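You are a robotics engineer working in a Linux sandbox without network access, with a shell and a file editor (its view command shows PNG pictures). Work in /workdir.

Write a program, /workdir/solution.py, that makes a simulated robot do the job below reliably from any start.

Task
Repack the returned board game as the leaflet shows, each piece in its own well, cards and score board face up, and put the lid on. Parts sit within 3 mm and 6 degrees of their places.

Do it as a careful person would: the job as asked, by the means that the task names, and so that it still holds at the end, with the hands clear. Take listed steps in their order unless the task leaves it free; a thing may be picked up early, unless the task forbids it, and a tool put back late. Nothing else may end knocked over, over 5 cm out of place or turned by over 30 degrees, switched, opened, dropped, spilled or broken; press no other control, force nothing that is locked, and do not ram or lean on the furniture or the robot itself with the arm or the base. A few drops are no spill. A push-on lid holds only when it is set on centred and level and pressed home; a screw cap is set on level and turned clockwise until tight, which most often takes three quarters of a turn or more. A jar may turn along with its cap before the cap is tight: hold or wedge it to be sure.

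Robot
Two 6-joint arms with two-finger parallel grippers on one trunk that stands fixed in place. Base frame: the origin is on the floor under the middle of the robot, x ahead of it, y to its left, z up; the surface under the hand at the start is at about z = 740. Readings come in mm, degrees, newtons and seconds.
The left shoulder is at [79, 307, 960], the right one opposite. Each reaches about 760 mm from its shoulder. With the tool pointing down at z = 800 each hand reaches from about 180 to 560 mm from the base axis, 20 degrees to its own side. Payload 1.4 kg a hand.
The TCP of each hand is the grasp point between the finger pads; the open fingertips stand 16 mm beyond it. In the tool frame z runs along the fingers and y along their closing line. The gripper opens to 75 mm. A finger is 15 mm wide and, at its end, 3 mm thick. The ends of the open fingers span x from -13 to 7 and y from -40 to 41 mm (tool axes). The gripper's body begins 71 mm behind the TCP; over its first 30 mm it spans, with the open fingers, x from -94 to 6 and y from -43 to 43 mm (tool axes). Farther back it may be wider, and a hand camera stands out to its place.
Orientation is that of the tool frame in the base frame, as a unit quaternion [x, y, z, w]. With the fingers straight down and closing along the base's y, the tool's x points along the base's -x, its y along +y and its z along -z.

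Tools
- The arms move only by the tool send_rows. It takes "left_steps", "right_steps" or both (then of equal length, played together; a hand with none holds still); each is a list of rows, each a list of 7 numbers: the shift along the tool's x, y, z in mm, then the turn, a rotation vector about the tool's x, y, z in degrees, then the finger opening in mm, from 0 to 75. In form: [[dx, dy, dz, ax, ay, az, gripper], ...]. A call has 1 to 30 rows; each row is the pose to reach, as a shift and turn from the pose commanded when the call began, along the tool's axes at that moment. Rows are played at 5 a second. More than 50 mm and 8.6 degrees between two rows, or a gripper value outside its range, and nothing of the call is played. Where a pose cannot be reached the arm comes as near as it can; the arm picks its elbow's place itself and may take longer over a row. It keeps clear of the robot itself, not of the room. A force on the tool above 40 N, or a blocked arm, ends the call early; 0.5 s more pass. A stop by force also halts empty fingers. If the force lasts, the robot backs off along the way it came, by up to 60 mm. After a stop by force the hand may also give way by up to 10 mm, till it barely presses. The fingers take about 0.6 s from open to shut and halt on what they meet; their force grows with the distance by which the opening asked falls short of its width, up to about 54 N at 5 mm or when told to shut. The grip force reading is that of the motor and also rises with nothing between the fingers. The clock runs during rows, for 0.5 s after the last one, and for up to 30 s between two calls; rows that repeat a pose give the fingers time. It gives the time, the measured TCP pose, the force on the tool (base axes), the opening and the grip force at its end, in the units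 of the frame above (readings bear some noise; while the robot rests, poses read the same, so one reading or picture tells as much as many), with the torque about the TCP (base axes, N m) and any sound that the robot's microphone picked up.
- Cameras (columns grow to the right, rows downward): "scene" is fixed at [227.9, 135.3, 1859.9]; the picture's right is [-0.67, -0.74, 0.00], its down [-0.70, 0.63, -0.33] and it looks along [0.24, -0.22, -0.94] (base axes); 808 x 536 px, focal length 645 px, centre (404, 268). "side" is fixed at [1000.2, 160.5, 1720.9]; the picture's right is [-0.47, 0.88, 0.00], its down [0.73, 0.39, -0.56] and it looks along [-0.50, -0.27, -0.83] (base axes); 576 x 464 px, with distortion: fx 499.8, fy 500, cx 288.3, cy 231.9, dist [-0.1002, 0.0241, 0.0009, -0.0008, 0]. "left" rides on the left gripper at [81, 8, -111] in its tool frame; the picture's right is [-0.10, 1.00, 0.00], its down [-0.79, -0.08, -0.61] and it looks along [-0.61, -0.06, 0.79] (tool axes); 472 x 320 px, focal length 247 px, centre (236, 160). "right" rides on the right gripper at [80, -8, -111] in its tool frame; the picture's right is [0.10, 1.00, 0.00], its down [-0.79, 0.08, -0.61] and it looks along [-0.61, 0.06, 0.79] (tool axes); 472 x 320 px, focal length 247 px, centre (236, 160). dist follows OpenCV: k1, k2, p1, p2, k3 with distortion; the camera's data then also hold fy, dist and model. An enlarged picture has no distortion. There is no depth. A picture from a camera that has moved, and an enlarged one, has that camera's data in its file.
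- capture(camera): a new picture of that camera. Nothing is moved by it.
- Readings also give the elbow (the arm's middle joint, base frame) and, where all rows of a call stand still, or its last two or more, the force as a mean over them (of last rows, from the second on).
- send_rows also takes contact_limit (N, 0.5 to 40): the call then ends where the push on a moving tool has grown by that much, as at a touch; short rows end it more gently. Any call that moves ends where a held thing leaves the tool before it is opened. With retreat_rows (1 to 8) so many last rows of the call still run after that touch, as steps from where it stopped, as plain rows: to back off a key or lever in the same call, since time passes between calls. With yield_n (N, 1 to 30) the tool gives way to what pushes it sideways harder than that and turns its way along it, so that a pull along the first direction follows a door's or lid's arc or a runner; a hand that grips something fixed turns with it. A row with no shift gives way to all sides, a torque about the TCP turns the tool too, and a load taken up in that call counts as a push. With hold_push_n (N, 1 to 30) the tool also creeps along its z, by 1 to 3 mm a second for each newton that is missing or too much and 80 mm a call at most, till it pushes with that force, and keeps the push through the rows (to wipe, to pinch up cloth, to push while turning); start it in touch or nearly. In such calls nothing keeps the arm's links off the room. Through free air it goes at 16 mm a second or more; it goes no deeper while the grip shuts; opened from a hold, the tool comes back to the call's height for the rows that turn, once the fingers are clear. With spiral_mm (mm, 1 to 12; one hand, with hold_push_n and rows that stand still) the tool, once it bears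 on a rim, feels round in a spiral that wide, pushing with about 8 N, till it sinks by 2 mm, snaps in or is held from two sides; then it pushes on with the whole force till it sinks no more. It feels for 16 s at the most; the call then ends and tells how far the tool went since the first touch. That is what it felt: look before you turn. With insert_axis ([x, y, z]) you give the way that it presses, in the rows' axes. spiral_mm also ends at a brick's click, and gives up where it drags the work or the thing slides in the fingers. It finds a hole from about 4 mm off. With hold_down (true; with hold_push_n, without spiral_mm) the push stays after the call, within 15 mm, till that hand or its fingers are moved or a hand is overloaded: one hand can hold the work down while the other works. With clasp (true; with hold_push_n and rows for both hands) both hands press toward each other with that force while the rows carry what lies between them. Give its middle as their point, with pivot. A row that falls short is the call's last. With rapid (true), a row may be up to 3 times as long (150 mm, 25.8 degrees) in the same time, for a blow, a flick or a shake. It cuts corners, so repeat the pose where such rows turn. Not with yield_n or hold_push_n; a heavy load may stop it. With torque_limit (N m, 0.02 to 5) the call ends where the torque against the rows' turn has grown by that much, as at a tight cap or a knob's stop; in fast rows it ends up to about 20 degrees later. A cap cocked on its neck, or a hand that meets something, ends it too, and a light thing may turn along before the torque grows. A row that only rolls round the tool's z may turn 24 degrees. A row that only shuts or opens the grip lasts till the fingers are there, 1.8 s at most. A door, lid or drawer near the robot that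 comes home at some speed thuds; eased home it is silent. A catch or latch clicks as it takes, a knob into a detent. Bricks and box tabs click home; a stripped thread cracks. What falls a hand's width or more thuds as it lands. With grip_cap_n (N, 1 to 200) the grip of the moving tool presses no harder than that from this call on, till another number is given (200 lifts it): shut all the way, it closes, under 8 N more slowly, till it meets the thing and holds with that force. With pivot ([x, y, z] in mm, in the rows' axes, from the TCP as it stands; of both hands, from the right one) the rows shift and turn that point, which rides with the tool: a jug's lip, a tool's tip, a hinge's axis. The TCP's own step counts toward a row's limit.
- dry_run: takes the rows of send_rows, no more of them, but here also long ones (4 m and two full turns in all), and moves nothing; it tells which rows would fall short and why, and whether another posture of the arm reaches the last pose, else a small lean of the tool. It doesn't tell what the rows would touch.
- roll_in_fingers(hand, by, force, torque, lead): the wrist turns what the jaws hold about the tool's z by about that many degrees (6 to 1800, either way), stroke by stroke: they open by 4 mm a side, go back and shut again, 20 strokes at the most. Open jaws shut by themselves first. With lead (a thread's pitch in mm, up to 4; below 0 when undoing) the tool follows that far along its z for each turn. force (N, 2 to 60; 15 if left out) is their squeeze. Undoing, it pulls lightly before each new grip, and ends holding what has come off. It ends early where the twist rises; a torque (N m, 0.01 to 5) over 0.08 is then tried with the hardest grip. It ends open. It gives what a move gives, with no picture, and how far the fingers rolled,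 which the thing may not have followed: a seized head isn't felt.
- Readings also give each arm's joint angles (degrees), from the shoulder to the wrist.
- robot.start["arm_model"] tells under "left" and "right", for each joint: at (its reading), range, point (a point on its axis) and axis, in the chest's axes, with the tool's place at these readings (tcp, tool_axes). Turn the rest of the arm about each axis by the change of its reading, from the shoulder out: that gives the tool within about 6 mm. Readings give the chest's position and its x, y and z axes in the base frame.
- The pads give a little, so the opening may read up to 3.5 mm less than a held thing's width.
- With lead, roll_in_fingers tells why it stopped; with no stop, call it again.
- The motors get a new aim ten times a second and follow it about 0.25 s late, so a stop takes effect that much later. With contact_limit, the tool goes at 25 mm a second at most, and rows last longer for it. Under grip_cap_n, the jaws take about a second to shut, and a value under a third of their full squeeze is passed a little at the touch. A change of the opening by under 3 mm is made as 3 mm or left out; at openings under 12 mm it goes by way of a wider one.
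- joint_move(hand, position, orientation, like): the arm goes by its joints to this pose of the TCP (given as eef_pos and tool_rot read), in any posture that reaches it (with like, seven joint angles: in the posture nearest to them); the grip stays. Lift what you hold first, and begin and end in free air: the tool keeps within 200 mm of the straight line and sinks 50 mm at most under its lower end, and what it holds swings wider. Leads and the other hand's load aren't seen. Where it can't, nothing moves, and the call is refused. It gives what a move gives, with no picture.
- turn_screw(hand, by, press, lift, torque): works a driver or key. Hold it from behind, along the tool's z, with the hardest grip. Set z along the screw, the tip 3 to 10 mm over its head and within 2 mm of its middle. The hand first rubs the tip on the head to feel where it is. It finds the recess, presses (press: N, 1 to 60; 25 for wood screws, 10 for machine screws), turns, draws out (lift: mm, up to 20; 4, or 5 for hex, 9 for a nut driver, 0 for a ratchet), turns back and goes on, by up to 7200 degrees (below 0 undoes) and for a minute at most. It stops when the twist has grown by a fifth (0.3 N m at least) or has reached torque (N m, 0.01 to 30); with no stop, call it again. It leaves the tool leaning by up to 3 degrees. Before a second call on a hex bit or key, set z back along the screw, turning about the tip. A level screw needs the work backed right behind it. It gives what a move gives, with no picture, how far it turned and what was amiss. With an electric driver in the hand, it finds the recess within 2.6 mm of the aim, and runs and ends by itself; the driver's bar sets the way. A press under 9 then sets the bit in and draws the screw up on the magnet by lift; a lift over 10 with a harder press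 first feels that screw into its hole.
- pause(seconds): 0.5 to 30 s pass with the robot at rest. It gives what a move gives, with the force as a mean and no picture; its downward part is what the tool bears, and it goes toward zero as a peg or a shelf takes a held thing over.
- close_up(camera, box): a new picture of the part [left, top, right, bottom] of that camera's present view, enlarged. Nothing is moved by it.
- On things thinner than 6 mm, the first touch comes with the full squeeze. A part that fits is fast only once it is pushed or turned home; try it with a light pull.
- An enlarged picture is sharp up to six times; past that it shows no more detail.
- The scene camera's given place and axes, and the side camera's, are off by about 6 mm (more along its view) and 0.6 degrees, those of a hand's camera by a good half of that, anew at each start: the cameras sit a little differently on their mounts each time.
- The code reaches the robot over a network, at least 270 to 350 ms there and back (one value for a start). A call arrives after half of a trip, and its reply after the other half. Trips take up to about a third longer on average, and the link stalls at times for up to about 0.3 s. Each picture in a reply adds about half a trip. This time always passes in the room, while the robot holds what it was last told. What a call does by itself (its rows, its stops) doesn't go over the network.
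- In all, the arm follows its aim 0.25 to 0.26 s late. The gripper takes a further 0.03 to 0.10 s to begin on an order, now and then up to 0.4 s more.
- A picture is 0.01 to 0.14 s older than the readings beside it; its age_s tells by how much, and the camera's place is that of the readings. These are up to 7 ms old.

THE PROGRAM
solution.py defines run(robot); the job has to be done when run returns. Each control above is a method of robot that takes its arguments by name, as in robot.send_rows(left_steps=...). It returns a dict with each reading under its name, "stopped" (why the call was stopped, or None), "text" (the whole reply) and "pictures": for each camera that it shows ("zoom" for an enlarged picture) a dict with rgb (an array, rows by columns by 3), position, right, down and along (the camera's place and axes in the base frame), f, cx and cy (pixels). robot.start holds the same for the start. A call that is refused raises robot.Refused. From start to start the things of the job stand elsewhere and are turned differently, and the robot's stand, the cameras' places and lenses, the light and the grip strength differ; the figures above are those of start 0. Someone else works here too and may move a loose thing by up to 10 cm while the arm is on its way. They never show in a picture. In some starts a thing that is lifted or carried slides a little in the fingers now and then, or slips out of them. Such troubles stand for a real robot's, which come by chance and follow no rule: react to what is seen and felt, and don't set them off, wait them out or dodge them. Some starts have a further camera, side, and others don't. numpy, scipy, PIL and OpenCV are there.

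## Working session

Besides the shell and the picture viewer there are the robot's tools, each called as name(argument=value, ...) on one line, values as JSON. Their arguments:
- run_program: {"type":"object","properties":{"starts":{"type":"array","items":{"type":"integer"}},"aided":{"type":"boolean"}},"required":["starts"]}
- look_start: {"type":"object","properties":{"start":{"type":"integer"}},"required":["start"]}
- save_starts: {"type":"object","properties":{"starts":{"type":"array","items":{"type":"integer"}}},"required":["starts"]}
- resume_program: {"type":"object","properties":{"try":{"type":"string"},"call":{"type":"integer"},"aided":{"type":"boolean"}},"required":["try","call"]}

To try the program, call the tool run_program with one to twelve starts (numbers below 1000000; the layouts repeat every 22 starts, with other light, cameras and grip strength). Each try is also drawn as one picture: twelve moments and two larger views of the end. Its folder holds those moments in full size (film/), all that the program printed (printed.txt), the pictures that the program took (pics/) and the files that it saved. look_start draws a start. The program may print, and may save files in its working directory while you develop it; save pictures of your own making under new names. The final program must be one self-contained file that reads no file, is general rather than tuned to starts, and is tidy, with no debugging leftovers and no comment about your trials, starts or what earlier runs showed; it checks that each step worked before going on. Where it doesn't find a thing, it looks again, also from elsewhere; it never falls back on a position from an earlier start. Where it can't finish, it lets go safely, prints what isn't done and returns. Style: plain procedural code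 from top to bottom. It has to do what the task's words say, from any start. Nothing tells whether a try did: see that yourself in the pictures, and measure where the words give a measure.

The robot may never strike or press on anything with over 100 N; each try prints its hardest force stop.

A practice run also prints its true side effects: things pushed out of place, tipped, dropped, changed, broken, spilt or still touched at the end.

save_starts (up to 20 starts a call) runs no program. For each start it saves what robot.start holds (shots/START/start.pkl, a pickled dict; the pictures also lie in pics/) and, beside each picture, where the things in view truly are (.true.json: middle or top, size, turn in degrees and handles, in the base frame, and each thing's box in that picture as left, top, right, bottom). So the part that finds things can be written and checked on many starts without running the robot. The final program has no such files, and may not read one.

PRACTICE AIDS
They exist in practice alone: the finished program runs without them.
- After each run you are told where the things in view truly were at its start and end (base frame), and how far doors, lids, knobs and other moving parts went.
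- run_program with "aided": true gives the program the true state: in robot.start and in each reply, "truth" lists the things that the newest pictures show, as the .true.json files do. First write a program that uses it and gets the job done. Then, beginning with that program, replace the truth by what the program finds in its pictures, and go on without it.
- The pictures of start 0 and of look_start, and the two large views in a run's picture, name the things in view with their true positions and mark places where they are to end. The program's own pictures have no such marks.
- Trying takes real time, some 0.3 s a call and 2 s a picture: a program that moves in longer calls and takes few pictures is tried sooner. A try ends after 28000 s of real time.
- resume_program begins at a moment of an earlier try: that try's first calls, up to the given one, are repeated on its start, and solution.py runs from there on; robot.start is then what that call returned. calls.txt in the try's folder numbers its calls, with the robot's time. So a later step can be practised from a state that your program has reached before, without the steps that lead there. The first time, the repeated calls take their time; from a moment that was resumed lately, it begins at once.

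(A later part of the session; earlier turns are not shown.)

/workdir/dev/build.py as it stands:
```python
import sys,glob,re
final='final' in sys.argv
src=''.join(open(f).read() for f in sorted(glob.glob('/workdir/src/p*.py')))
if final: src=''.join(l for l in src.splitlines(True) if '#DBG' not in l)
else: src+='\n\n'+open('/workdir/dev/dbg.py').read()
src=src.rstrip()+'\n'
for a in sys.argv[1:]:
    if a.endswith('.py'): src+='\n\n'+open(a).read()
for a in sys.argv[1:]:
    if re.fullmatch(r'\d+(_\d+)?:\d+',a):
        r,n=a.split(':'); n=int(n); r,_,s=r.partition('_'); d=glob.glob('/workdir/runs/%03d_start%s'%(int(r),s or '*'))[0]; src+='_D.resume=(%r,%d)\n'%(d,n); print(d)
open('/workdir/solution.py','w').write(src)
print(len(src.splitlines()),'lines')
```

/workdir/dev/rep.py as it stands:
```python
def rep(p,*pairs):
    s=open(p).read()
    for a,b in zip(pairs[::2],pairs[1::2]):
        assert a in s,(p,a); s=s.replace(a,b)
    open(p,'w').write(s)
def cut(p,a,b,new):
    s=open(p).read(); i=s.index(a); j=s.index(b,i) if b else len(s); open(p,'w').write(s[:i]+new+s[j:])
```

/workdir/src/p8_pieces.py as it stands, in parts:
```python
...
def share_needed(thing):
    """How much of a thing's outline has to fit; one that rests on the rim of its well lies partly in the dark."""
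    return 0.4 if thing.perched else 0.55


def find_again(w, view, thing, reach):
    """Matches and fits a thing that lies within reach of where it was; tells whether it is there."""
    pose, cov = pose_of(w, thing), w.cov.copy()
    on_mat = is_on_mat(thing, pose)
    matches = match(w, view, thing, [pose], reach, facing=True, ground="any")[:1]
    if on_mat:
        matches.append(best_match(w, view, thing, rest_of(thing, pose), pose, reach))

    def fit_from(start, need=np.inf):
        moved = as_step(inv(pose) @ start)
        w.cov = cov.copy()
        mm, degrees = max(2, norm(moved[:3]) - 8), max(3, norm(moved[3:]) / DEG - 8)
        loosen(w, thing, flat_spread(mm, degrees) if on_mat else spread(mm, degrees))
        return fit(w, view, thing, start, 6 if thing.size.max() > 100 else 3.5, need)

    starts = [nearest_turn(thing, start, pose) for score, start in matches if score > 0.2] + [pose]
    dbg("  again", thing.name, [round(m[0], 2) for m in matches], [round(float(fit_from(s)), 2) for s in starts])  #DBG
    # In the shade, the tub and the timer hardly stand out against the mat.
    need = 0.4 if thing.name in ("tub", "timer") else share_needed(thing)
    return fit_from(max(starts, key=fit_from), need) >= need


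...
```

View /workdir/v/a.png

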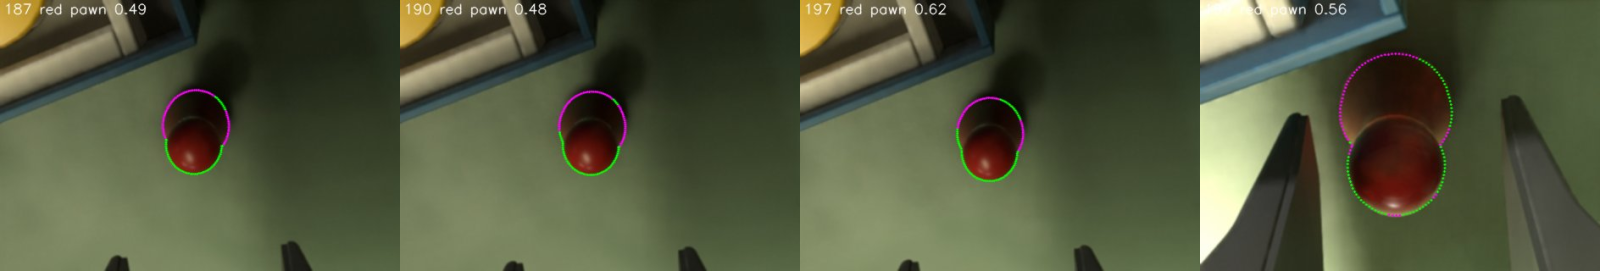

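```bash
cd /workdir; grep -n "round" src/p2_things.py | grep -v "around(" ; cat > dev/e.py <<'E'
from rep import *
rep('src/p8_pieces.py',"""    # In the shade, the tub and the timer hardly stand out against the mat.
    need = 0.4 if thing.name in ("tub", "timer") else share_needed(thing)
""","""    # In the shade, the sides of a round thing hardly stand out against the mat.
    need = 0.4 if thing.round and on_mat else share_needed(thing)
""")
E
python dev/e.py; python dev/build.py; cat src/p0_head.py src/p1_arm.py src/p2_things.py
```

```text
11:def block(x, y, z, rounding=0.0):
14:    if not rounding:
17:    ways = np.unique(np.round(ways / norm(ways, axis=1)[:, None], 3), axis=0)
18:    return (corners[:, None] * (np.array([x, y, z]) / 2 - rounding + rounding * ways)).reshape(-1, 3)
22:    """The points of a round body, from pairs of radius and height."""
40:    thing.round = len(thing.turns) >= len(EVERY_WAY)
51:    """Grips on a round thing that lies on its side, with the pads just above its axis."""
165:    """Points round a level rectangle, each with its outward direction."""
181:        if piece.round and piece.seat[2, 2] > 0.5:
2755 lines
"""Repack a board game as its leaflet shows and put the lid on.

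The program finds the things in the pictures, measures how far the arms and
cameras lie from their readings, pulls the box within reach of both hands, sets
each piece into its well under the eye of the hand camera, and lifts the lid on
between both hands. Every step is checked, and is done again if it went wrong.

Lengths are in mm and angles in radians. Poses are 4x4 matrices.
"""
from contextlib import suppress
from itertools import islice, product
from types import SimpleNamespace as Record

import cv2
import numpy as np
from numpy.linalg import inv, norm
from scipy.linalg import block_diag
from scipy.spatial.transform import Rotation

DEG = np.pi / 180
TABLE = 740.0
HANDS = {"left": 1, "right": -1}
X, Y, Z = 0, 1, 2


class Trouble(Exception):
    """A step did not work out: look again and start it afresh."""


class Slid(Trouble):
    """A piece has slid in the fingers: the step has to be planned anew."""


# ---------------------------------------------------------------- geometry

def shift(x=0.0, y=0.0, z=0.0):
    pose = np.eye(4)
    pose[:3, 3] = x, y, z
    return pose


def turn(axis, angle):
    """The pose, or stack of poses, that turns about an axis."""
    angle = np.asarray(angle, float)
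    pose = np.tile(np.eye(4), angle.shape + (1, 1))
    i, j = (axis + 1) % 3, (axis + 2) % 3
    pose[..., i, i] = pose[..., j, j] = np.cos(angle)
    pose[..., j, i] = np.sin(angle)
    pose[..., i, j] = -np.sin(angle)
    return pose


def on_table(x, y, yaw=0.0):
    return shift(x, y, TABLE) @ turn(Z, yaw)


def raised(pose, height):
    return shift(z=height) @ pose


def carry(pose, points):
    """Points of a frame, as seen from outside it."""
    return np.asarray(points, float) @ np.swapaxes(pose[..., :3, :3], -1, -2) + pose[..., None, :3, 3]


def as_step(pose):
    """A pose as six numbers: its shift and its rotation vector."""
    return np.r_[pose[:3, 3], Rotation.from_matrix(pose[:3, :3]).as_rotvec()]


def as_pose(step):
    pose = shift(*step[:3])
    pose[:3, :3] = Rotation.from_rotvec(step[3:]).as_matrix()
    return pose


def adjoint(pose):
    """Carries a small step from inside a frame to outside it."""
    axes = pose[:3, :3]
    return np.block([[axes, np.cross(pose[:3, 3], axes.T).T], [np.zeros((3, 3)), axes]])


def between(start, end, mm, degrees):
    """Poses on the straight way from start (left out) to end, in steps no longer than given."""
    step = as_step(inv(start) @ end)
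    count = int(max(1, np.ceil(norm(step[:3]) / mm), np.ceil(norm(step[3:]) / (degrees * DEG))))
    return [start @ as_pose(step * k / count) for k in range(1, count + 1)]


def yaw_of(pose):
    return np.arctan2(-pose[0, 1], pose[1, 1])


def wrapped(angle):
    return (angle + np.pi) % (2 * np.pi) - np.pi


def ramp(value, zero, one):
    return np.clip((value - zero) / (one - zero), 0, 1)


def around(count, span=2 * np.pi):
    return np.arange(count) * span / count


# ---------------------------------------------------------------- the arms

DOWN = np.diag([-1.0, 1, -1, 1])
UPPER_ARM, FOREARM, FOREARM_RISE, WRIST_LINK = 264.0, 245.0, 60.0, 74.0
WRIST_TO_TCP = np.array([-44.0, 0, -166.3])
JOINT_AXES = (Z, Y, Y, Y, X, Z)
JOINT_LOW = np.array([-148, -88, 10, -88, 2, -118]) * DEG
JOINT_HIGH = np.array([173, 118, 175, 88, 178, 118]) * DEG
EASY_MARGIN = np.array([20, 15, 20, 15, 20, 20])
PARKINGS = [np.array([bearing, -5, 100, 85, 90, 0]) * DEG for bearing in (-80, -110, -135)]
WAITING = np.array([-25, 15, 108, 57, 90, 0]) * DEG
LINK_MASSES = ((1, (0, 0, 132), 1.24), (2, (120, 0, 55), 0.85), (3, (0, 0, -50), 0.46),
               (4, (0, 0, -20), 0.35), (5, (-5, 0, -70), 0.65))

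# A finger in slices across the tool's z: z, least x, and thickness.
FINGER = np.array([(16, -4.5, 2.9), (0, -18.5, 5.4), (-12, -25.6, 7.4), (-39, -60, 17), (-52, -94, 23), (-70, -94, 23)])
FINGER_FRONT = 6.5
PAD = np.array([0.0, 0, 10])


def shoulder(hand):
    return np.array([60.0, 300 * HANDS[hand], 960])


def joint_signs(hand):
    return np.array([-HANDS[hand], 1, 1, 1, HANDS[hand], HANDS[hand]])


def link_poses(hand, joints):
    """The frames of the six joints and, last, of the tool."""
    angles = (joints - np.array([0, 0, 90, 90, 90, 0]) * DEG) * joint_signs(hand)
    links = (shoulder(hand), (20, 0, 0), (0, 0, UPPER_ARM), (FOREARM, 0, FOREARM_RISE), (0, 0, -WRIST_LINK), (0, 0, 0))
    poses = [np.eye(4)]
    for link, axis, angle in zip(links, JOINT_AXES, angles):
        poses.append(poses[-1] @ shift(*link) @ turn(axis, angle))
    return poses[1:] + [poses[-1] @ shift(*WRIST_TO_TCP) @ DOWN]


def tool_at(hand, joints):
    return link_poses(hand, joints)[-1]


def joints_for(hand, tool):
    """The joint angles for a tool pose or a stack of them; nan where the arm is too short."""
    flange = tool @ DOWN
    wrist = tool[..., :3, 3] - flange[..., :3, :3] @ WRIST_TO_TCP - shoulder(hand)
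    bearing = np.arctan2(wrist[..., 1], wrist[..., 0])
    local = turn(Z, -bearing) @ flange
    pitch = np.arctan2(local[..., 0, 2], local[..., 2, 2])
    lean = np.arcsin(np.clip(-local[..., 1, 2], -1, 1))
    roll = np.arctan2(local[..., 1, 0], local[..., 1, 1])
    out = np.hypot(wrist[..., 0], wrist[..., 1]) - 20 + WRIST_LINK * np.sin(pitch)
    up = wrist[..., 2] + WRIST_LINK * np.cos(pitch)
    forearm = np.hypot(FOREARM, FOREARM_RISE)
    cosine = (out ** 2 + up ** 2 - UPPER_ARM ** 2 - forearm ** 2) / (2 * UPPER_ARM * forearm)
    bend = np.arccos(np.where(np.abs(cosine) <= 1, cosine, np.nan))
    second = np.arctan2(out, up) - np.arctan2(forearm * np.sin(bend), UPPER_ARM + forearm * np.cos(bend))
    third = bend + np.arctan2(FOREARM_RISE, FOREARM)
    side = HANDS[hand]
    return np.stack([-side * bearing, second, third, pitch + np.pi - second - third,
                     np.pi / 2 + side * lean, side * roll], -1)


def spare_reach(joints):
    """By how much more the arm could stretch."""
    bend = joints[..., 2] - np.arctan2(FOREARM_RISE, FOREARM)
    return (UPPER_ARM + np.hypot(FOREARM, FOREARM_RISE)) * (1 - np.cos(bend / 2))


def stand_gap(hand, tools):
    """How far tool poses are from those that the robot refuses as too near its own stand."""
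    points = carry(tools, [(80, 0, -111), (-44, 0, -166), (-44, 0, -95), (0, 0, 0), (-80, 0, -60)])
    shelf = norm(np.maximum(points[..., ::2] - (182, 869), 0), axis=-1)
    foot = np.hypot(norm(points[..., :2] - shoulder(hand)[:2], axis=-1), np.maximum(points[..., 2] - 988, 0)) - 76
    return (np.minimum(shelf, foot) - (2, 11, 56, 9, 4)).min(-1)


def weight_torques(hand, joints):
    """What the arm's own weight puts on each joint, in N m."""
    poses = link_poses(hand, joints)
    torques = np.zeros(6)
    for link, point, mass in LINK_MASSES:
        middle = carry(poses[link], [point])[0]
        for j in range(link + 1):
            lever, axis = (middle - poses[j][:3, 3]) / 1000, poses[j][:3, JOINT_AXES[j]]
            torques[j] += 9.81 * mass * (axis[1] * lever[0] - axis[0] * lever[1])
    return torques * joint_signs(hand)


def finger_piece(slices, side, opening):
    return np.array([(x, side * (opening / 2 + y), z)
                     for z, back, thick in slices for x in (back, FINGER_FRONT) for y in (0, thick)])


def hand_pieces(opening):
    """The hand as convex pieces, the two fingertips first."""
    fingers = [finger_piece(slices, side, opening) for slices in (FINGER[:3], FINGER[2:]) for side in (1, -1)]
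    return fingers + [block(108, 124, 50) + (-46, 0, -87)]


def hand_points(opening):
    """Balls that cover the hand where it could touch something: rows of x, y, z and radius."""
    heights = np.r_[16:-32:-3.0, -32:-53:-4.0]
    slices = FINGER[[0, 3, 4]]
    back, thick = (np.interp(-heights, -slices[:, 0], slices[:, k]) for k in (1, 2))
    balls = [(x, side * (opening / 2 + y), z, 0) for z, b, t in zip(heights, back, thick)
             for side in (1, -1) for x in (b, FINGER_FRONT) for y in (0, t)]
    balls += [(x, side * (opening / 2 + y), z, 0) for side in (1, -1)
              for x, y, z in ((1, 1, 16), (-76, 0, -46), (-76, 20, -46), (-94, 0, -52), (-94, 23, -52))]
    balls += [(x, y, -80, 10) for x in (-88, -58, -30, 0) for y in (-52, -26, 0, 26, 52)]
    balls += [(80, 0, -113, 16), (50, 0, -122, 12), (20, 0, -130, 12), (-44, 0, -130, 50), (-44, 0, -185, 45)]
    return np.array(balls)


# ---------------------------------------------------------------- the game

BOX_X, BOX_Y, BOX_TOP, WALL = 110.0, 75.0, 48.0, 2.0
INSERT_TOP, FENCE_TOP, WELL_GAP = 22.0, 45.0, 1.2
LID_SIZE = np.array([226.0, 156, 32])
EVERY_WAY, LYING, UPSIDE_DOWN = turn(Z, around(24)), turn(Y, 90 * DEG), turn(Y, 180 * DEG)
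PIP_SPOTS = np.array([(4.14 * i, 4.14 * j, 9) for i in (-1, 0, 1) for j in (-1, 0, 1)])
BETWEEN_PIPS = PIP_SPOTS[[0, 2, 6, 8]] * (0.5, 0.5, 1)


def block(x, y, z, rounding=0.0):
    """The corner points of a block about the origin."""
    corners = np.array([(i, j, k) for i in (-1, 1) for j in (-1, 1) for k in (-1, 1)])
    if not rounding:
        return corners * (x / 2, y / 2, z / 2)
    ways = np.array([(i, j, k) for i in range(3) for j in range(3) for k in range(3)][1:], float)
    ways = np.unique(np.round(ways / norm(ways, axis=1)[:, None], 3), axis=0)
    return (corners[:, None] * (np.array([x, y, z]) / 2 - rounding + rounding * ways)).reshape(-1, 3)


def lathe(profile):
    """The points of a round body, from pairs of radius and height."""
    angles = around(40)
    return np.vstack([np.c_[r * np.cos(angles), r * np.sin(angles), np.full(40, z)] for r, z in profile])


def new_thing(name, size, parts, **more):
    """Parts are convex and make the outline; marks are flat colours, and lines printed frames, on top of them.

    Rests are the ways in which the thing lies on a table, turns the ways in which it looks the same.
    A grip is the tool's pose in the thing's frame with the width between the pads. The swivel tells by how many
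    degrees the thing may tip sideways between the pads.
    """
    size = np.array(size, float)
    thing = Record(name=name, size=size, parts=parts, marks=[], lines=[], solids=[(np.zeros(3), size / 2)],
                   rests=[shift(z=size[2] / 2)], turns=np.eye(4)[None], grips=[], seat=None, rim=INSERT_TOP,
                   die=False, swivel=0.7, found=False, holder=None, packed=False, perched=False, doubted=False,
                   taken=None, width=0, tries=0, failures=0, alarms=0, support=0)
    thing.__dict__.update(more)
    thing.round = len(thing.turns) >= len(EVERY_WAY)
    return thing


def grips(height, widths, tilts=(-20, -10, 0, 10, 20, 32, 42, 49, 54.5, 58.5)):
    """Grips with the pads at a height, for each pair of yaw and width and each tilt."""
    return [(shift(z=height) @ turn(Z, yaw * DEG) @ turn(Y, -tilt * DEG) @ DOWN @ shift(*-PAD), width)
            for yaw, width in widths for tilt in tilts]


def lying_grips(height, width, tilts):
    """Grips on a round thing that lies on its side, with the pads just above its axis."""
    return [(shift(-2.7) @ pose, width) for pose, width in grips(height, [(0, width)], tilts)]


def new_cards(colour, x):
    return new_thing(colour + " card pack", (66, 45, 18), [(block(66, 45, 18, 0.8), colour)], seat=shift(x, 32, 23),
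                     lines=[(block(60.2, 39.2, 3.6, 1.8) * (1, 1, 0) + (0, 0, 9), "white")],
                     turns=turn(Z, around(2)), grips=grips(5, [(0, 45), (90, 66)]))


def new_tub():
    parts = [(lathe([(18, 5.6), (18, 11.8), (16.8, 13)]), "yellow"),
             (lathe([(17, -13), (17.8, -12), (17.8, 5.6)]), "grey")]
    from_below = [(UPSIDE_DOWN @ pose, width) for pose, width in grips(7, [(0, 36)], (0, 30, 55))]
    return new_thing("tub", (36, 36, 26), parts, seat=shift(78, 32, 19), turns=EVERY_WAY,
                     rests=[shift(z=13), raised(LYING, 18), raised(UPSIDE_DOWN, 13)],
                     grips=grips(9.5, [(0, 36)]) + lying_grips(2, 36, (66, 90, 114, 135)) + from_below)


def new_timer():
    caps = [(lathe([(11, 28 * s), (11, 34.3 * s), (10.3, 35 * s)]), "mint") for s in (1, -1)]
    sideways = lying_grips(0, 21, (70, 80, 90, 100, 110, 122, 134, 144))
    return new_thing("timer", (22, 22, 70), caps + [(lathe([(10, -28), (10, 28)]), None)],
                     rests=[shift(z=35), raised(LYING, 11)], seat=shift(62, -17, 20.3) @ LYING,
                     turns=np.concatenate([EVERY_WAY, EVERY_WAY @ UPSIDE_DOWN]),
                     grips=grips(0, [(0, 21)], (54, 58)) + grips(20, [(0, 21)]) + sideways)


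def pips(spots):
    return [(lathe([(1.62, 0)]) + spot, "white") for spot in spots]


def new_die(name, x):
    return new_thing(name, (18, 18, 18), [(block(18, 18, 18, 1.7), "red")], seat=shift(x, -50, 22),
                     turns=turn(Z, around(4)), grips=grips(6, [(0, 18)]),
                     marks=pips(PIP_SPOTS[::2]), die=True)


def new_pawn(colour, x):
    head = [(7 * np.sin(a), 8.6 - 7.4 * np.cos(a)) for a in np.linspace(0.3, np.pi, 12)]
    profiles = [[(8.8, -16), (9, -12), (8.4, -10.5), (6.4, -7)], [(6.4, -7), (5.1, -3)], [(5.1, -3), (4.4, 4)], head]
    from_below = [(UPSIDE_DOWN @ pose, width) for pose, width in grips(13, [(0, 18)], (-15, 0, 20, 42, 55))]
    return new_thing(colour + " pawn", (18, 18, 32), [(lathe(p), colour) for p in profiles], seat=shift(x, -43, 21),
                     rests=[shift(z=16), raised(turn(Y, 96 * DEG), 7.6)], turns=EVERY_WAY, swivel=9,
                     grips=grips(9, [(0, 14)]) + lying_grips(8.6, 14, (67, 80, 96, 112, 128, 144)) + from_below)


def new_board():
    stripes = [(block(184, 7, 0) + (0, y, 6), colour)
               for y, colour in ((15, "red"), (5, "yellow"), (-5, "green"), (-15, "blue"))]
    return new_thing("score board", (200, 50, 12), [(block(200, 50, 12, 1.4), "tan")], marks=stripes,
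                     lines=[stripes[0], stripes[3]], seat=shift(0, 32, 38), rim=FENCE_TOP,
                     grips=grips(3.5, [(0, 50), (180, 50)]))


def new_lid():
    marks = [(block(226, 84, 0) + (0, 36, 16), "tan"), (block(226, 72, 0) + (0, -42, 16), "teal")]
    return new_thing("lid", LID_SIZE, [(block(*LID_SIZE), "teal"), (block(226, 156, 0) + (0, 0, 16), "tan")],
                     marks=marks, seat=shift(z=BOX_TOP + WALL - LID_SIZE[2] / 2), rim=BOX_TOP)


def box_walls(thickness):
    """The blocks that stand above the insert: the walls, made thick outwards, and the fence of the score board."""
    half, walls = thickness / 2, []
    for s in (1, -1):
        walls += [((s * (BOX_X - WALL + half), 0, BOX_TOP / 2), (half, BOX_Y, BOX_TOP / 2)),
                  ((0, s * (BOX_Y - WALL + half), BOX_TOP / 2), (BOX_X, half, BOX_TOP / 2)),
                  ((s * 104, 32, 34), (3, 31, 12)),
                  ((s * 98, 3.8, 34), (8, 2.6, 12)), ((s * 98, 60.2, 34), (8, 2.6, 12))]
    return np.array(walls, float)


def box_marks(pieces):
    """The colours within the box's outline: the insert, the larger pieces in it, and the walls above it."""
    floor = block(2 * (BOX_X - WALL), 2 * (BOX_Y - WALL), 0) + (0, 0, INSERT_TOP)
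    inside = [(carry(piece.seat, points), colour) for piece in pieces if piece.size[1] > 30
              for points, colour in piece.parts[::-1] + piece.marks]
    sides = [floor[floor[:, axis] * s > 0] for axis in (X, Y) for s in (1, -1)]
    walls = [(np.vstack([side, side + (0, 0, BOX_TOP - INSERT_TOP)]), "teal") for side in sides]
    return [(floor, "grey")] + inside + walls


def new_box():
    """The box's frame lies in the middle of its floor, y towards the wells of the cards."""
    insert = np.array([(0, 0, INSERT_TOP / 2), (BOX_X - WALL, BOX_Y - WALL, INSERT_TOP / 2)])
    shell = block(2 * BOX_X, 2 * BOX_Y, BOX_TOP) + (0, 0, BOX_TOP / 2)
    walls = [(x, s * (BOX_Y - 1), 0) for s in (1, -1) for x in (-60, 0, 60)]
    walls += [(s * (BOX_X - 1), -35, 90) for s in (1, -1)]
    pinches = [(shift(x, y) @ pose, width) for x, y, yaw in walls
               for pose, width in grips(38, [(yaw, WALL), (yaw + 180, WALL)], (-15, 0, 15, 30, 45))]
    return new_thing("box", (2 * BOX_X, 2 * BOX_Y, BOX_TOP), [(shell, "teal")], rests=[np.eye(4)], grips=pinches,
                     marks=box_marks([]), solids=[insert, *box_walls(WALL)])


def new_pieces():
    """What goes into the box, in the leaflet's order."""
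    pawns = [new_pawn(colour, x) for colour, x in (("green", -85), ("red", -54), ("blue", -23), ("yellow", 8))]
    return [new_cards("orange", -64), new_cards("purple", 14), new_tub(), new_timer(),
            new_die("first die", 46), new_die("second die", 82), *pawns, new_board()]


def nearest_turn(thing, pose, like):
    """Of the poses in which a thing looks just as it does at one, that which is turned most like another."""
    poses = pose @ thing.turns
    return poses[np.argmax((poses[:, :3, :3] * like[:3, :3]).sum((1, 2)))]


def extent(thing, pose):
    """The least and the greatest coordinates of a thing at a pose."""
    points = carry(pose, np.vstack([points for points, _ in thing.parts]))
    return points.min(0), points.max(0)


def rectangle_edge(x, y, z, half_x, half_y):
    """Points round a level rectangle, each with its outward direction."""
    rows = []
    for out, along, depth, length in (((1, 0), (0, 1), half_x, half_y), ((0, 1), (1, 0), half_y, half_x)):
        places = np.linspace(3 - length, length - 3, int(length / 2) + 1)
        rows += [(x + s * depth * out[0] + t * along[0], y + s * depth * out[1] + t * along[1], z,
                  s * out[0], s * out[1], 0) for s in (1, -1) for t in places]
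    return np.array(rows)


def box_edges(pieces):
    """Edge points of the box, and their kinds: 0 a well's rim, 1 the wall's foot inside,
    2 and 3 the wall's top inside and outside, 4 the wall's foot outside."""
    wells = []
    for piece in pieces[:-1]:
        low, high = extent(piece, piece.seat)
        (x, y, _), (half_x, half_y, _) = (low + high) / 2, (high - low) / 2 + WELL_GAP
        if piece.round and piece.seat[2, 2] > 0.5:
            angles = around(int(2 * half_x) + 4)
            out = np.c_[np.cos(angles), np.sin(angles), 0 * angles]
            wells.append(np.c_[out * half_x + (x, y, INSERT_TOP), out])
        else:
            wells.append(rectangle_edge(x, y, INSERT_TOP, half_x, half_y))
    groups = [np.vstack(wells)] + [rectangle_edge(0, 0, z, BOX_X - inset, BOX_Y - inset)
                                   for z, inset in ((INSERT_TOP, WALL), (BOX_TOP, WALL), (BOX_TOP, 0), (0, 0))]
    return np.vstack(groups), np.concatenate([np.full(len(group), k) for k, group in enumerate(groups)])
```

run_program(starts=[235,236,237,238,239,240,241,242,243,244,245,246])

```text
start 235: the program ran to its end; ended at 1151 s after 685 calls; force stops 0; side effects: none; picture: runs/097_start235/film.png
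truly, at the start (base frame, mm): blue game box middle [426.0, 55.0, 764.0], turned 19.0 degrees; game pawn middle [627.0, 378.0, 756.0], turned -77.0 degrees; game pawn middle [688.0, 9.0, 756.0], turned 32.0 degrees; game pawn middle [550.0, 433.0, 756.0], turned -61.0 degrees; game pawn middle [533.0, 495.0, 756.0], turned -56.0 degrees; game die middle [420.0, 500.0, 749.0], turned 168.0 degrees; game die middle [494.0, 234.0, 749.0], turned 2.0 degrees; sand timer middle [577.0, 326.0, 775.0], turned -13.0 degrees; token tub middle [372.0, 233.0, 753.0], turned -123.0 degrees; card pack middle [569.0, 212.0, 749.0], turned -85.0 degrees; card pack middle [489.0, 363.0, 749.0], turned 55.0 degrees; score board middle [436.0, -229.0, 746.0], turned -95.0 degrees; picture lid middle [600.0, -311.0, 756.0], turned 91.0 degrees
truly, at the end (base frame, mm): blue game box middle [307.0, -3.0, 764.0], turned 90.0 degrees; game pawn middle [350.0, -87.0, 761.0], turned -151.0 degrees; game pawn middle [350.0, -26.0, 761.0], turned 75.0 degrees; game pawn middle [349.0, 6.0, 761.0], turned 81.0 degrees; game die middle [357.0, 79.0, 762.0], turned 91.0 degrees; game die middle [357.0, 44.0, 762.0], turned 91.0 degrees; sand timer middle [323.0, 60.0, 761.0], turned 0.0 degrees; token tub middle [275.0, 77.0, 759.0], turned 74.0 degrees; card pack middle [275.0, -66.0, 763.0], turned -90.0 degrees; card pack middle [275.0, 12.0, 763.0], turned -90.0 degrees; score board middle [275.0, -3.0, 778.0], turned 90.0 degrees; picture lid middle [308.0, -2.0, 774.0], turned 90.0 degrees
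Trouble: the orange card pack is not held so that it can go into its well.
Trouble: the second die keeps sliding in the fingers.
The game is packed and its lid is on.

start 236: the program ran to its end; ended at 1155 s after 671 calls; force stops 0; side effects: none; picture: runs/097_start236/film.png
truly, at the start (base frame, mm): blue game box middle [450.0, -35.0, 764.0], turned -144.0 degrees; game pawn middle [664.0, 83.0, 756.0], turned 70.0 degrees; game pawn middle [414.0, -206.0, 756.0], turned 125.0 degrees; game pawn middle [262.0, 66.0, 756.0], turned -75.0 degrees; game pawn middle [483.0, 129.0, 756.0], turned -15.0 degrees; game die middle [641.0, -65.0, 749.0], turned 82.0 degrees; game die middle [753.0, 172.0, 749.0], turned 48.0 degrees; sand timer middle [640.0, 377.0, 775.0], turned -121.0 degrees; token tub middle [411.0, 186.0, 753.0], turned -132.0 degrees; card pack middle [477.0, 348.0, 749.0], turned 139.0 degrees; card pack middle [572.0, 203.0, 749.0], turned -31.0 degrees; score board middle [429.0, -398.0, 746.0], turned 92.0 degrees; picture lid middle [575.0, -357.0, 756.0], turned -102.0 degrees
truly, at the end (base frame, mm): blue game box middle [307.0, -1.0, 764.0], turned -90.0 degrees; game pawn middle [264.0, 84.0, 761.0], turned 144.0 degrees; game pawn middle [263.0, 53.0, 761.0], turned -160.0 degrees; game pawn middle [263.0, 22.0, 761.0], turned -148.0 degrees; game pawn middle [264.0, -9.0, 761.0], turned -147.0 degrees; game die middle [257.0, -47.0, 762.0], turned 91.0 degrees; game die middle [257.0, -83.0, 762.0], turned 1.0 degrees; sand timer middle [289.0, -63.0, 761.0], turned 0.0 degrees; token tub middle [340.0, -79.0, 759.0], turned -147.0 degrees; card pack middle [338.0, 63.0, 763.0], turned 91.0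 degrees; card pack middle [338.0, -14.0, 763.0], turned -89.0 degrees; score board middle [337.0, 0.0, 778.0], turned -90.0 degrees; picture lid middle [308.0, 0.0, 774.0], turned -89.0 degrees
The game is packed and its lid is on.

start 237: the program ran to its end; ended at 1347 s after 832 calls; force stops 0; side effects: none; picture: runs/097_start237/film.png
truly, at the start (base frame, mm): blue game box middle [367.0, -106.0, 764.0], turned -176.0 degrees; game pawn middle [371.0, 91.0, 756.0], turned 12.0 degrees; game pawn middle [485.0, 182.0, 756.0], turned -90.0 degrees; game pawn middle [510.0, 400.0, 756.0], turned 33.0 degrees; game pawn middle [688.0, 314.0, 756.0], turned 107.0 degrees; game die middle [581.0, 435.0, 749.0], turned -102.0 degrees; game die middle [417.0, 312.0, 749.0], turned 108.0 degrees; sand timer middle [347.0, 47.0, 775.0], turned 155.0 degrees; token tub middle [547.0, 64.0, 753.0], turned -79.0 degrees; card pack middle [629.0, -71.0, 749.0], turned 77.0 degrees; card pack middle [639.0, 141.0, 749.0], turned 46.0 degrees; score board middle [607.0, -209.0, 746.0], turned -17.0 degrees; picture lid middle [589.0, -393.0, 756.0], turned -165.0 degrees
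truly, at the end (base frame, mm): blue game box middle [309.0, -43.0, 764.0], turned -91.0 degrees; game pawn middle [266.0, 42.0, 761.0], turned -123.0 degrees; game pawn middle [265.0, 12.0, 761.0], turned -164.0 degrees; game pawn middle [265.0, -19.0, 761.0], turned -117.0 degrees; game pawn middle [265.0, -50.0, 761.0], turned 36.0 degrees; game die middle [258.0, -89.0, 762.0], turned -1.0 degrees; game die middle [258.0, -126.0, 762.0], turned 89.0 degrees; sand timer middle [291.0, -106.0, 761.0], turned -1.0 degrees; token tub middle [338.0, -120.0, 759.0], turned -154.0 degrees; card pack middle [342.0, 21.0, 763.0], turned -91.0 degrees; card pack middle [340.0, -57.0, 763.0], turned 89.0 degrees; score board middle [339.0, -44.0, 778.0], turned -91.0 degrees; picture lid middle [309.0, -44.0, 774.0], turned -91.0 degrees
Trouble: the timer has not settled in its well.
The game is packed and its lid is on.

start 238: the program ran to its end; ended at 1052 s after 633 calls; force stops 0; side effects: none; picture: runs/097_start238/film.png
truly, at the start (base frame, mm): blue game box middle [413.0, -58.0, 764.0], turned 11.0 degrees; game pawn middle [515.0, 106.0, 756.0], turned 36.0 degrees; game pawn middle [640.0, 43.0, 756.0], turned -170.0 degrees; game pawn middle [314.0, 286.0, 756.0], turned 8.0 degrees; game pawn middle [531.0, 294.0, 756.0], turned 124.0 degrees; game die middle [387.0, 75.0, 749.0], turned 54.0 degrees; game die middle [575.0, 147.0, 749.0], turned 41.0 degrees; sand timer middle [479.0, 172.0, 775.0], turned -115.0 degrees; token tub middle [491.0, 374.0, 753.0], turned -122.0 degrees; card pack middle [389.0, 201.0, 749.0], turned -171.0 degrees; card pack middle [653.0, 287.0, 749.0], turned 153.0 degrees; score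 board middle [364.0, -389.0, 746.0], turned 157.0 degrees; picture lid middle [572.0, -299.0, 756.0], turned -86.0 degrees
truly, at the end (base frame, mm): blue game box middle [317.0, -89.0, 764.0], turned -89.0 degrees; game pawn middle [272.0, -4.0, 761.0], turned -98.0 degrees; game pawn middle [273.0, -35.0, 761.0], turned 116.0 degrees; game pawn middle [273.0, -66.0, 761.0], turned -65.0 degrees; game pawn middle [274.0, -97.0, 761.0], turned -24.0 degrees; game die middle [268.0, -136.0, 762.0], turned 1.0 degrees; game die middle [269.0, -171.0, 762.0], turned 1.0 degrees; sand timer middle [302.0, -151.0, 761.0], turned 1.0 degrees; token tub middle [350.0, -165.0, 759.0], turned 179.0 degrees; card pack middle [348.0, -25.0, 763.0], turned 91.0 degrees; card pack middle [350.0, -102.0, 763.0], turned 91.0 degrees; score board middle [348.0, -89.0, 778.0], turned -89.0 degrees; picture lid middle [318.0, -89.0, 774.0], turned -89.0 degrees
Trouble: the second die has not settled in its well.
The game is packed and its lid is on.

start 239: the program ran to its end; ended at 1055 s after 595 calls; force stops 0; side effects: none; picture: runs/097_start239/film.png
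truly, at the start (base frame, mm): blue game box middle [339.0, -118.0, 764.0], turned -173.0 degrees; game pawn middle [448.0, 172.0, 756.0], turned -150.0 degrees; game pawn middle [597.0, 327.0, 756.0], turned -147.0 degrees; game pawn middle [444.0, 124.0, 756.0], turned 117.0 degrees; game pawn middle [396.0, 225.0, 756.0], turned 13.0 degrees; game die middle [548.0, 208.0, 749.0], turned 66.0 degrees; game die middle [376.0, 41.0, 749.0], turned 79.0 degrees; sand timer middle [533.0, 57.0, 775.0], turned 150.0 degrees; token tub middle [510.0, -24.0, 753.0], turned -28.0 degrees; card pack middle [607.0, 10.0, 749.0], turned 171.0 degrees; card pack middle [599.0, -144.0, 749.0], turned -172.0 degrees; score board middle [519.0, -262.0, 746.0], turned -171.0 degrees; picture lid middle [652.0, -454.0, 756.0], turned -85.0 degrees
truly, at the end (base frame, mm): blue game box middle [314.0, -5.0, 764.0], turned -89.0 degrees; game pawn middle [269.0, 80.0, 761.0], turned 91.0 degrees; game pawn middle [269.0, 49.0, 761.0], turned 138.0 degrees; game pawn middle [269.0, 18.0, 761.0], turned 44.0 degrees; game pawn middle [270.0, -13.0, 761.0], turned -45.0 degrees; game die middle [265.0, -88.0, 762.0], turned -179.0 degrees; game die middle [266.0, -52.0, 762.0], turned 1.0 degrees; sand timer middle [297.0, -67.0, 761.0], turned -179.0 degrees; token tub middle [346.0, -84.0, 759.0], turned 152.0 degrees; card pack middle [343.0, 60.0, 763.0], turned 91.0 degrees; card pack middle [346.0, -18.0, 763.0], turned -89.0 degrees; score board middle [345.0, -5.0, 778.0], turned -89.0 degrees; picture lid middle [315.0, -5.0, 774.0], turned -88.0 degrees
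Trouble: the box is not where it was.
The game is packed and its lid is on.

start 240: the program ran to its end; ended at 1187 s after 680 calls; force stops 0; side effects: none; picture: runs/097_start240/film.png
truly, at the start (base frame, mm): blue game box middle [497.0, -126.0, 764.0], turned -97.0 degrees; game pawn middle [543.0, 265.0, 756.0], turned 65.0 degrees; game pawn middle [359.0, -109.0, 756.0], turned -5.0 degrees; game pawn middle [550.0, 44.0, 756.0], turned -62.0 degrees; game pawn middle [664.0, -131.0, 756.0], turned -86.0 degrees; game die middle [432.0, 60.0, 749.0], turned -1.0 degrees; game die middle [362.0, -2.0, 749.0], turned -43.0 degrees; sand timer middle [581.0, 162.0, 775.0], turned 119.0 degrees; token tub middle [672.0, -77.0, 753.0], turned 64.0 degrees; card pack middle [482.0, 131.0, 749.0], turned 116.0 degrees; card pack middle [476.0, 330.0, 749.0], turned -108.0 degrees; score board middle [347.0, -256.0, 746.0], turned 80.0 degrees; picture lid middle [606.0, -475.0, 756.0], turned -90.0 degrees
truly, at the end (base frame, mm): blue game box middle [311.0, -6.0, 764.0], turned -88.0 degrees; game pawn middle [265.0, 77.0, 761.0], turned -83.0 degrees; game pawn middle [265.0, 46.0, 761.0], turned 69.0 degrees; game pawn middle [266.0, 17.0, 761.0], turned 104.0 degrees; game pawn middle [267.0, -16.0, 761.0], turned -9.0 degrees; game die middle [263.0, -89.0, 762.0], turned 91.0 degrees; game die middle [261.0, -53.0, 762.0], turned -89.0 degrees; token tub middle [345.0, -83.0, 759.0], turned -58.0 degrees; card pack middle [340.0, 59.0, 763.0], turned 92.0 degrees; score board middle [342.0, -5.0, 778.0], turned -88.0 degrees; picture lid middle [312.0, -6.0, 774.0], turned -89.0 degrees
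The game is packed and its lid is on.

start 241: the program ran to its end; ended at 1091 s after 645 calls; force stops 0; side effects: none; picture: runs/097_start241/film.png
truly, at the start (base frame, mm): blue game box middle [612.0, -71.0, 764.0], turned 108.0 degrees; game pawn middle [563.0, 271.0, 756.0], turned -51.0 degrees; game pawn middle [342.0, 260.0, 756.0], turned -71.0 degrees; game pawn middle [571.0, 193.0, 756.0], turned -146.0 degrees; game pawn middle [428.0, -125.0, 756.0], turned -143.0 degrees; game die middle [523.0, 240.0, 749.0], turned -137.0 degrees; game die middle [422.0, 60.0, 749.0], turned 156.0 degrees; sand timer middle [631.0, 289.0, 775.0], turned -141.0 degrees; token tub middle [514.0, 332.0, 753.0], turned -103.0 degrees; card pack middle [713.0, 303.0, 749.0], turned 139.0 degrees; card pack middle [543.0, 432.0, 749.0], turned 86.0 degrees; score board middle [309.0, -149.0, 746.0], turned 77.0 degrees; picture lid middle [571.0, -397.0, 756.0], turned -85.0 degrees
truly, at the end (base frame, mm): blue game box middle [318.0, -3.0, 764.0], turned -88.0 degrees; game pawn middle [271.0, 81.0, 761.0], turned 130.0 degrees; game pawn middle [272.0, 50.0, 761.0], turned -128.0 degrees; game pawn middle [273.0, 19.0, 761.0], turned -70.0 degrees; game pawn middle [275.0, -13.0, 761.0], turned -67.0 degrees; game die middle [269.0, -50.0, 762.0], turned 92.0 degrees; sand timer middle [303.0, -65.0, 761.0], turned -178.0 degrees; token tub middle [351.0, -78.0, 759.0], turned 66.0 degrees; card pack middle [348.0, 62.0, 763.0], turned 92.0 degrees; card pack middle [350.0, -15.0, 763.0], turned 92.0 degrees; score board middle [349.0, -1.0, 778.0], turned -88.0 degrees; picture lid middle [319.0, -3.0, 774.0], turned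 -88.0 degrees
The game is packed and its lid is on.

start 242: the program ran to its end; ended at 1149 s after 647 calls; force stops 0; side effects: none; picture: runs/097_start242/film.png
truly, at the start (base frame, mm): blue game box middle [520.0, -90.0, 764.0], turned -90.0 degrees; game pawn middle [540.0, 180.0, 756.0], turned 149.0 degrees; game pawn middle [454.0, 135.0, 756.0], turned -132.0 degrees; game pawn middle [630.0, 105.0, 756.0], turned -15.0 degrees; game pawn middle [590.0, 267.0, 756.0], turned -69.0 degrees; game die middle [345.0, -62.0, 749.0], turned 5.0 degrees; game die middle [477.0, -233.0, 749.0], turned -30.0 degrees; sand timer middle [536.0, 254.0, 775.0], turned -60.0 degrees; token tub middle [538.0, 127.0, 753.0], turned 75.0 degrees; card pack middle [653.0, -49.0, 749.0], turned 141.0 degrees; card pack middle [455.0, 295.0, 749.0], turned 108.0 degrees; score board middle [288.0, -284.0, 746.0], turned -58.0 degrees; picture lid middle [549.0, -427.0, 756.0], turned 106.0 degrees
truly, at the end (base frame, mm): blue game box middle [315.0, -7.0, 764.0], turned 91.0 degrees; game pawn middle [360.0, -90.0, 761.0], turned 165.0 degrees; game pawn middle [359.0, -60.0, 761.0], turned 125.0 degrees; game pawn middle [358.0, -28.0, 761.0], turned -102.0 degrees; game pawn middle [358.0, 3.0, 761.0], turned -22.0 degrees; game die middle [363.0, 42.0, 762.0], turned 1.0 degrees; game die middle [362.0, 77.0, 762.0], turned -88.0 degrees; sand timer middle [331.0, 57.0, 761.0], turned -178.0 degrees; token tub middle [280.0, 72.0, 759.0], turned -103.0 degrees; card pack middle [284.0, -71.0, 763.0], turned 91.0 degrees; card pack middle [282.0, 7.0, 763.0], turned -88.0 degrees; score board middle [283.0, -8.0, 778.0], turned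 92.0 degrees; picture lid middle [314.0, -6.0, 774.0], turned 92.0 degrees
The game is packed and its lid is on.

start 243: the program ran to its end; ended at 1226 s after 678 calls; force stops 0; side effects: none; picture: runs/097_start243/film.png
truly, at the start (base frame, mm): blue game box middle [589.0, -67.0, 764.0], turned 178.0 degrees; game pawn middle [493.0, 323.0, 756.0], turned -146.0 degrees; game pawn middle [466.0, 66.0, 756.0], turned -167.0 degrees; game pawn middle [551.0, 192.0, 756.0], turned -96.0 degrees; game pawn middle [425.0, 7.0, 756.0], turned 152.0 degrees; game die middle [361.0, -154.0, 749.0], turned -4.0 degrees; game die middle [425.0, -74.0, 749.0], turned -136.0 degrees; sand timer middle [475.0, 167.0, 775.0], turned -161.0 degrees; token tub middle [577.0, 66.0, 753.0], turned 150.0 degrees; card pack middle [542.0, 437.0, 749.0], turned -44.0 degrees; card pack middle [428.0, 227.0, 749.0], turned -173.0 degrees; score board middle [455.0, -331.0, 746.0], turned 73.0 degrees; picture lid middle [681.0, -441.0, 756.0], turned -60.0 degrees
truly, at the end (base frame, mm): blue game box middle [322.0, -8.0, 764.0], turned -90.0 degrees; game pawn middle [277.0, 78.0, 761.0], turned 96.0 degrees; game pawn middle [278.0, 47.0, 761.0], turned 61.0 degrees; game pawn middle [278.0, 16.0, 761.0], turned -52.0 degrees; sand timer middle [305.0, -69.0, 761.0], turned 1.0 degrees; token tub middle [354.0, -86.0, 759.0], turned -31.0 degrees; card pack middle [354.0, 56.0, 763.0], turned 90.0 degrees; card pack middle [353.0, -21.0, 763.0], turned 90.0 degrees; score board middle [353.0, -7.0, 778.0], turned -90.0 degrees; picture lid middle [322.0, -8.0, 774.0], turned -90.0 degrees
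The game is packed and its lid is on.

start 244: the program ran to its end; ended at 1176 s after 709 calls; force stops 0; side effects: none; picture: runs/097_start244/film.png
truly, at the start (base frame, mm): blue game box middle [590.0, -19.0, 764.0], turned 9.0 degrees; game pawn middle [365.0, -33.0, 756.0], turned -90.0 degrees; game pawn middle [364.0, 92.0, 756.0], turned -20.0 degrees; game pawn middle [487.0, 165.0, 756.0], turned -88.0 degrees; game pawn middle [548.0, 345.0, 756.0], turned -122.0 degrees; game die middle [367.0, 153.0, 749.0], turned 139.0 degrees; game die middle [601.0, 190.0, 749.0], turned -24.0 degrees; sand timer middle [640.0, 141.0, 775.0], turned 146.0 degrees; token tub middle [403.0, -158.0, 753.0], turned 50.0 degrees; card pack middle [585.0, 291.0, 749.0], turned -2.0 degrees; card pack middle [283.0, 330.0, 749.0], turned 130.0 degrees; score board middle [360.0, -309.0, 746.0], turned 91.0 degrees; picture lid middle [577.0, -255.0, 756.0], turned -77.0 degrees
truly, at the end (base frame, mm): blue game box middle [312.0, 4.0, 764.0], turned -88.0 degrees; game pawn middle [265.0, 88.0, 761.0], turned -13.0 degrees; game pawn middle [267.0, 56.0, 761.0], turned -79.0 degrees; game pawn middle [267.0, 26.0, 761.0], turned 153.0 degrees; game pawn middle [269.0, -6.0, 761.0], turned -62.0 degrees; game die middle [263.0, -44.0, 762.0], turned 91.0 degrees; game die middle [264.0, -80.0, 762.0], turned 1.0 degrees; sand timer middle [296.0, -59.0, 761.0], turned 1.0 degrees; token tub middle [345.0, -74.0, 759.0], turned 141.0 degrees; card pack middle [341.0, 69.0, 763.0], turned -88.0 degrees; card pack middle [343.0, -8.0, 763.0], turned 91.0 degrees; score board middle [342.0, 5.0, 778.0], turned -88.0 degrees; picture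 lid middle [312.0, 4.0, 774.0], turned -89.0 degrees
Trouble: the green pawn is not where it was.
Trouble: a move ended early: stopped in row 2 (right hand): the held thing left the tool; the commanded pose is now the measured one.
The game is packed and its lid is on.

start 245: the program ran to its end; ended at 975 s after 591 calls; force stops 0; side effects: none; picture: runs/097_start245/film.png
truly, at the start (base frame, mm): blue game box middle [338.0, -15.0, 764.0], turned -162.0 degrees; game pawn middle [341.0, 225.0, 756.0], turned 65.0 degrees; game pawn middle [588.0, 23.0, 756.0], turned -6.0 degrees; game pawn middle [435.0, 197.0, 756.0], turned 122.0 degrees; game pawn middle [492.0, 369.0, 756.0], turned 156.0 degrees; game die middle [558.0, 286.0, 749.0], turned 107.0 degrees; game die middle [482.0, 274.0, 749.0], turned 56.0 degrees; sand timer middle [291.0, 355.0, 775.0], turned -19.0 degrees; token tub middle [614.0, 321.0, 753.0], turned 31.0 degrees; card pack middle [656.0, 28.0, 749.0], turned 31.0 degrees; card pack middle [502.0, 445.0, 749.0], turned -164.0 degrees; score board middle [278.0, -187.0, 746.0], turned 172.0 degrees; picture lid middle [571.0, -168.0, 756.0], turned -87.0 degrees
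truly, at the end (base frame, mm): blue game box middle [312.0, -9.0, 764.0], turned -92.0 degrees; game pawn middle [271.0, 79.0, 761.0], turned 19.0 degrees; game pawn middle [270.0, 48.0, 761.0], turned -65.0 degrees; game pawn middle [269.0, 16.0, 761.0], turned 62.0 degrees; game pawn middle [268.0, -15.0, 761.0], turned 94.0 degrees; game die middle [260.0, -89.0, 762.0], turned -2.0 degrees; game die middle [260.0, -52.0, 762.0], turned -2.0 degrees; sand timer middle [292.0, -70.0, 761.0], turned 178.0 degrees; token tub middle [340.0, -86.0, 759.0], turned -45.0 degrees; card pack middle [345.0, 55.0, 763.0], turned 88.0 degrees; card pack middle [343.0, -23.0, 763.0], turned 88.0 degrees; score board middle [343.0, -11.0, 778.0], turned -92.0 degrees; picture lid middle [313.0, -8.0, 774.0], turned -91.0 degrees
The game is packed and its lid is on.

start 246: the program ran to its end; ended at 1121 s after 701 calls; force stops 0; side effects: none; picture: runs/097_start246/film.png
truly, at the start (base frame, mm): blue game box middle [462.0, -142.0, 764.0], turned -175.0 degrees; game pawn middle [605.0, 222.0, 756.0], turned -88.0 degrees; game pawn middle [470.0, 172.0, 756.0], turned 140.0 degrees; game pawn middle [552.0, 95.0, 756.0], turned 69.0 degrees; game pawn middle [525.0, 182.0, 756.0], turned 174.0 degrees; game die middle [679.0, -136.0, 749.0], turned -84.0 degrees; game die middle [629.0, -34.0, 749.0], turned 159.0 degrees; sand timer middle [428.0, 38.0, 775.0], turned 66.0 degrees; token tub middle [291.0, -64.0, 753.0], turned 128.0 degrees; card pack middle [514.0, 288.0, 749.0], turned 63.0 degrees; card pack middle [335.0, 261.0, 749.0], turned -159.0 degrees; score board middle [392.0, -364.0, 746.0], turned -50.0 degrees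; picture lid middle [594.0, -375.0, 756.0], turned -80.0 degrees
truly, at the end (base frame, mm): blue game box middle [316.0, 1.0, 764.0], turned -90.0 degrees; game pawn middle [273.0, 87.0, 761.0], turned 137.0 degrees; game pawn middle [272.0, 56.0, 761.0], turned 65.0 degrees; game pawn middle [272.0, 25.0, 761.0], turned 9.0 degrees; game pawn middle [272.0, -6.0, 761.0], turned -142.0 degrees; game die middle [265.0, -81.0, 762.0], turned -90.0 degrees; game die middle [265.0, -45.0, 762.0], turned 90.0 degrees; sand timer middle [299.0, -60.0, 761.0], turned 180.0 degrees; token tub middle [348.0, -78.0, 759.0], turned -37.0 degrees; card pack middle [347.0, 65.0, 763.0], turned -90.0 degrees; card pack middle [347.0, -12.0, 763.0], turned 90.0 degrees; score board middle [347.0, 1.0, 778.0], turned -90.0 degrees; picture lid middle [318.0, 1.0, 774.0], turned -90.0 degrees
Trouble: the box is not where it was.
The game is packed and its lid is on.
```

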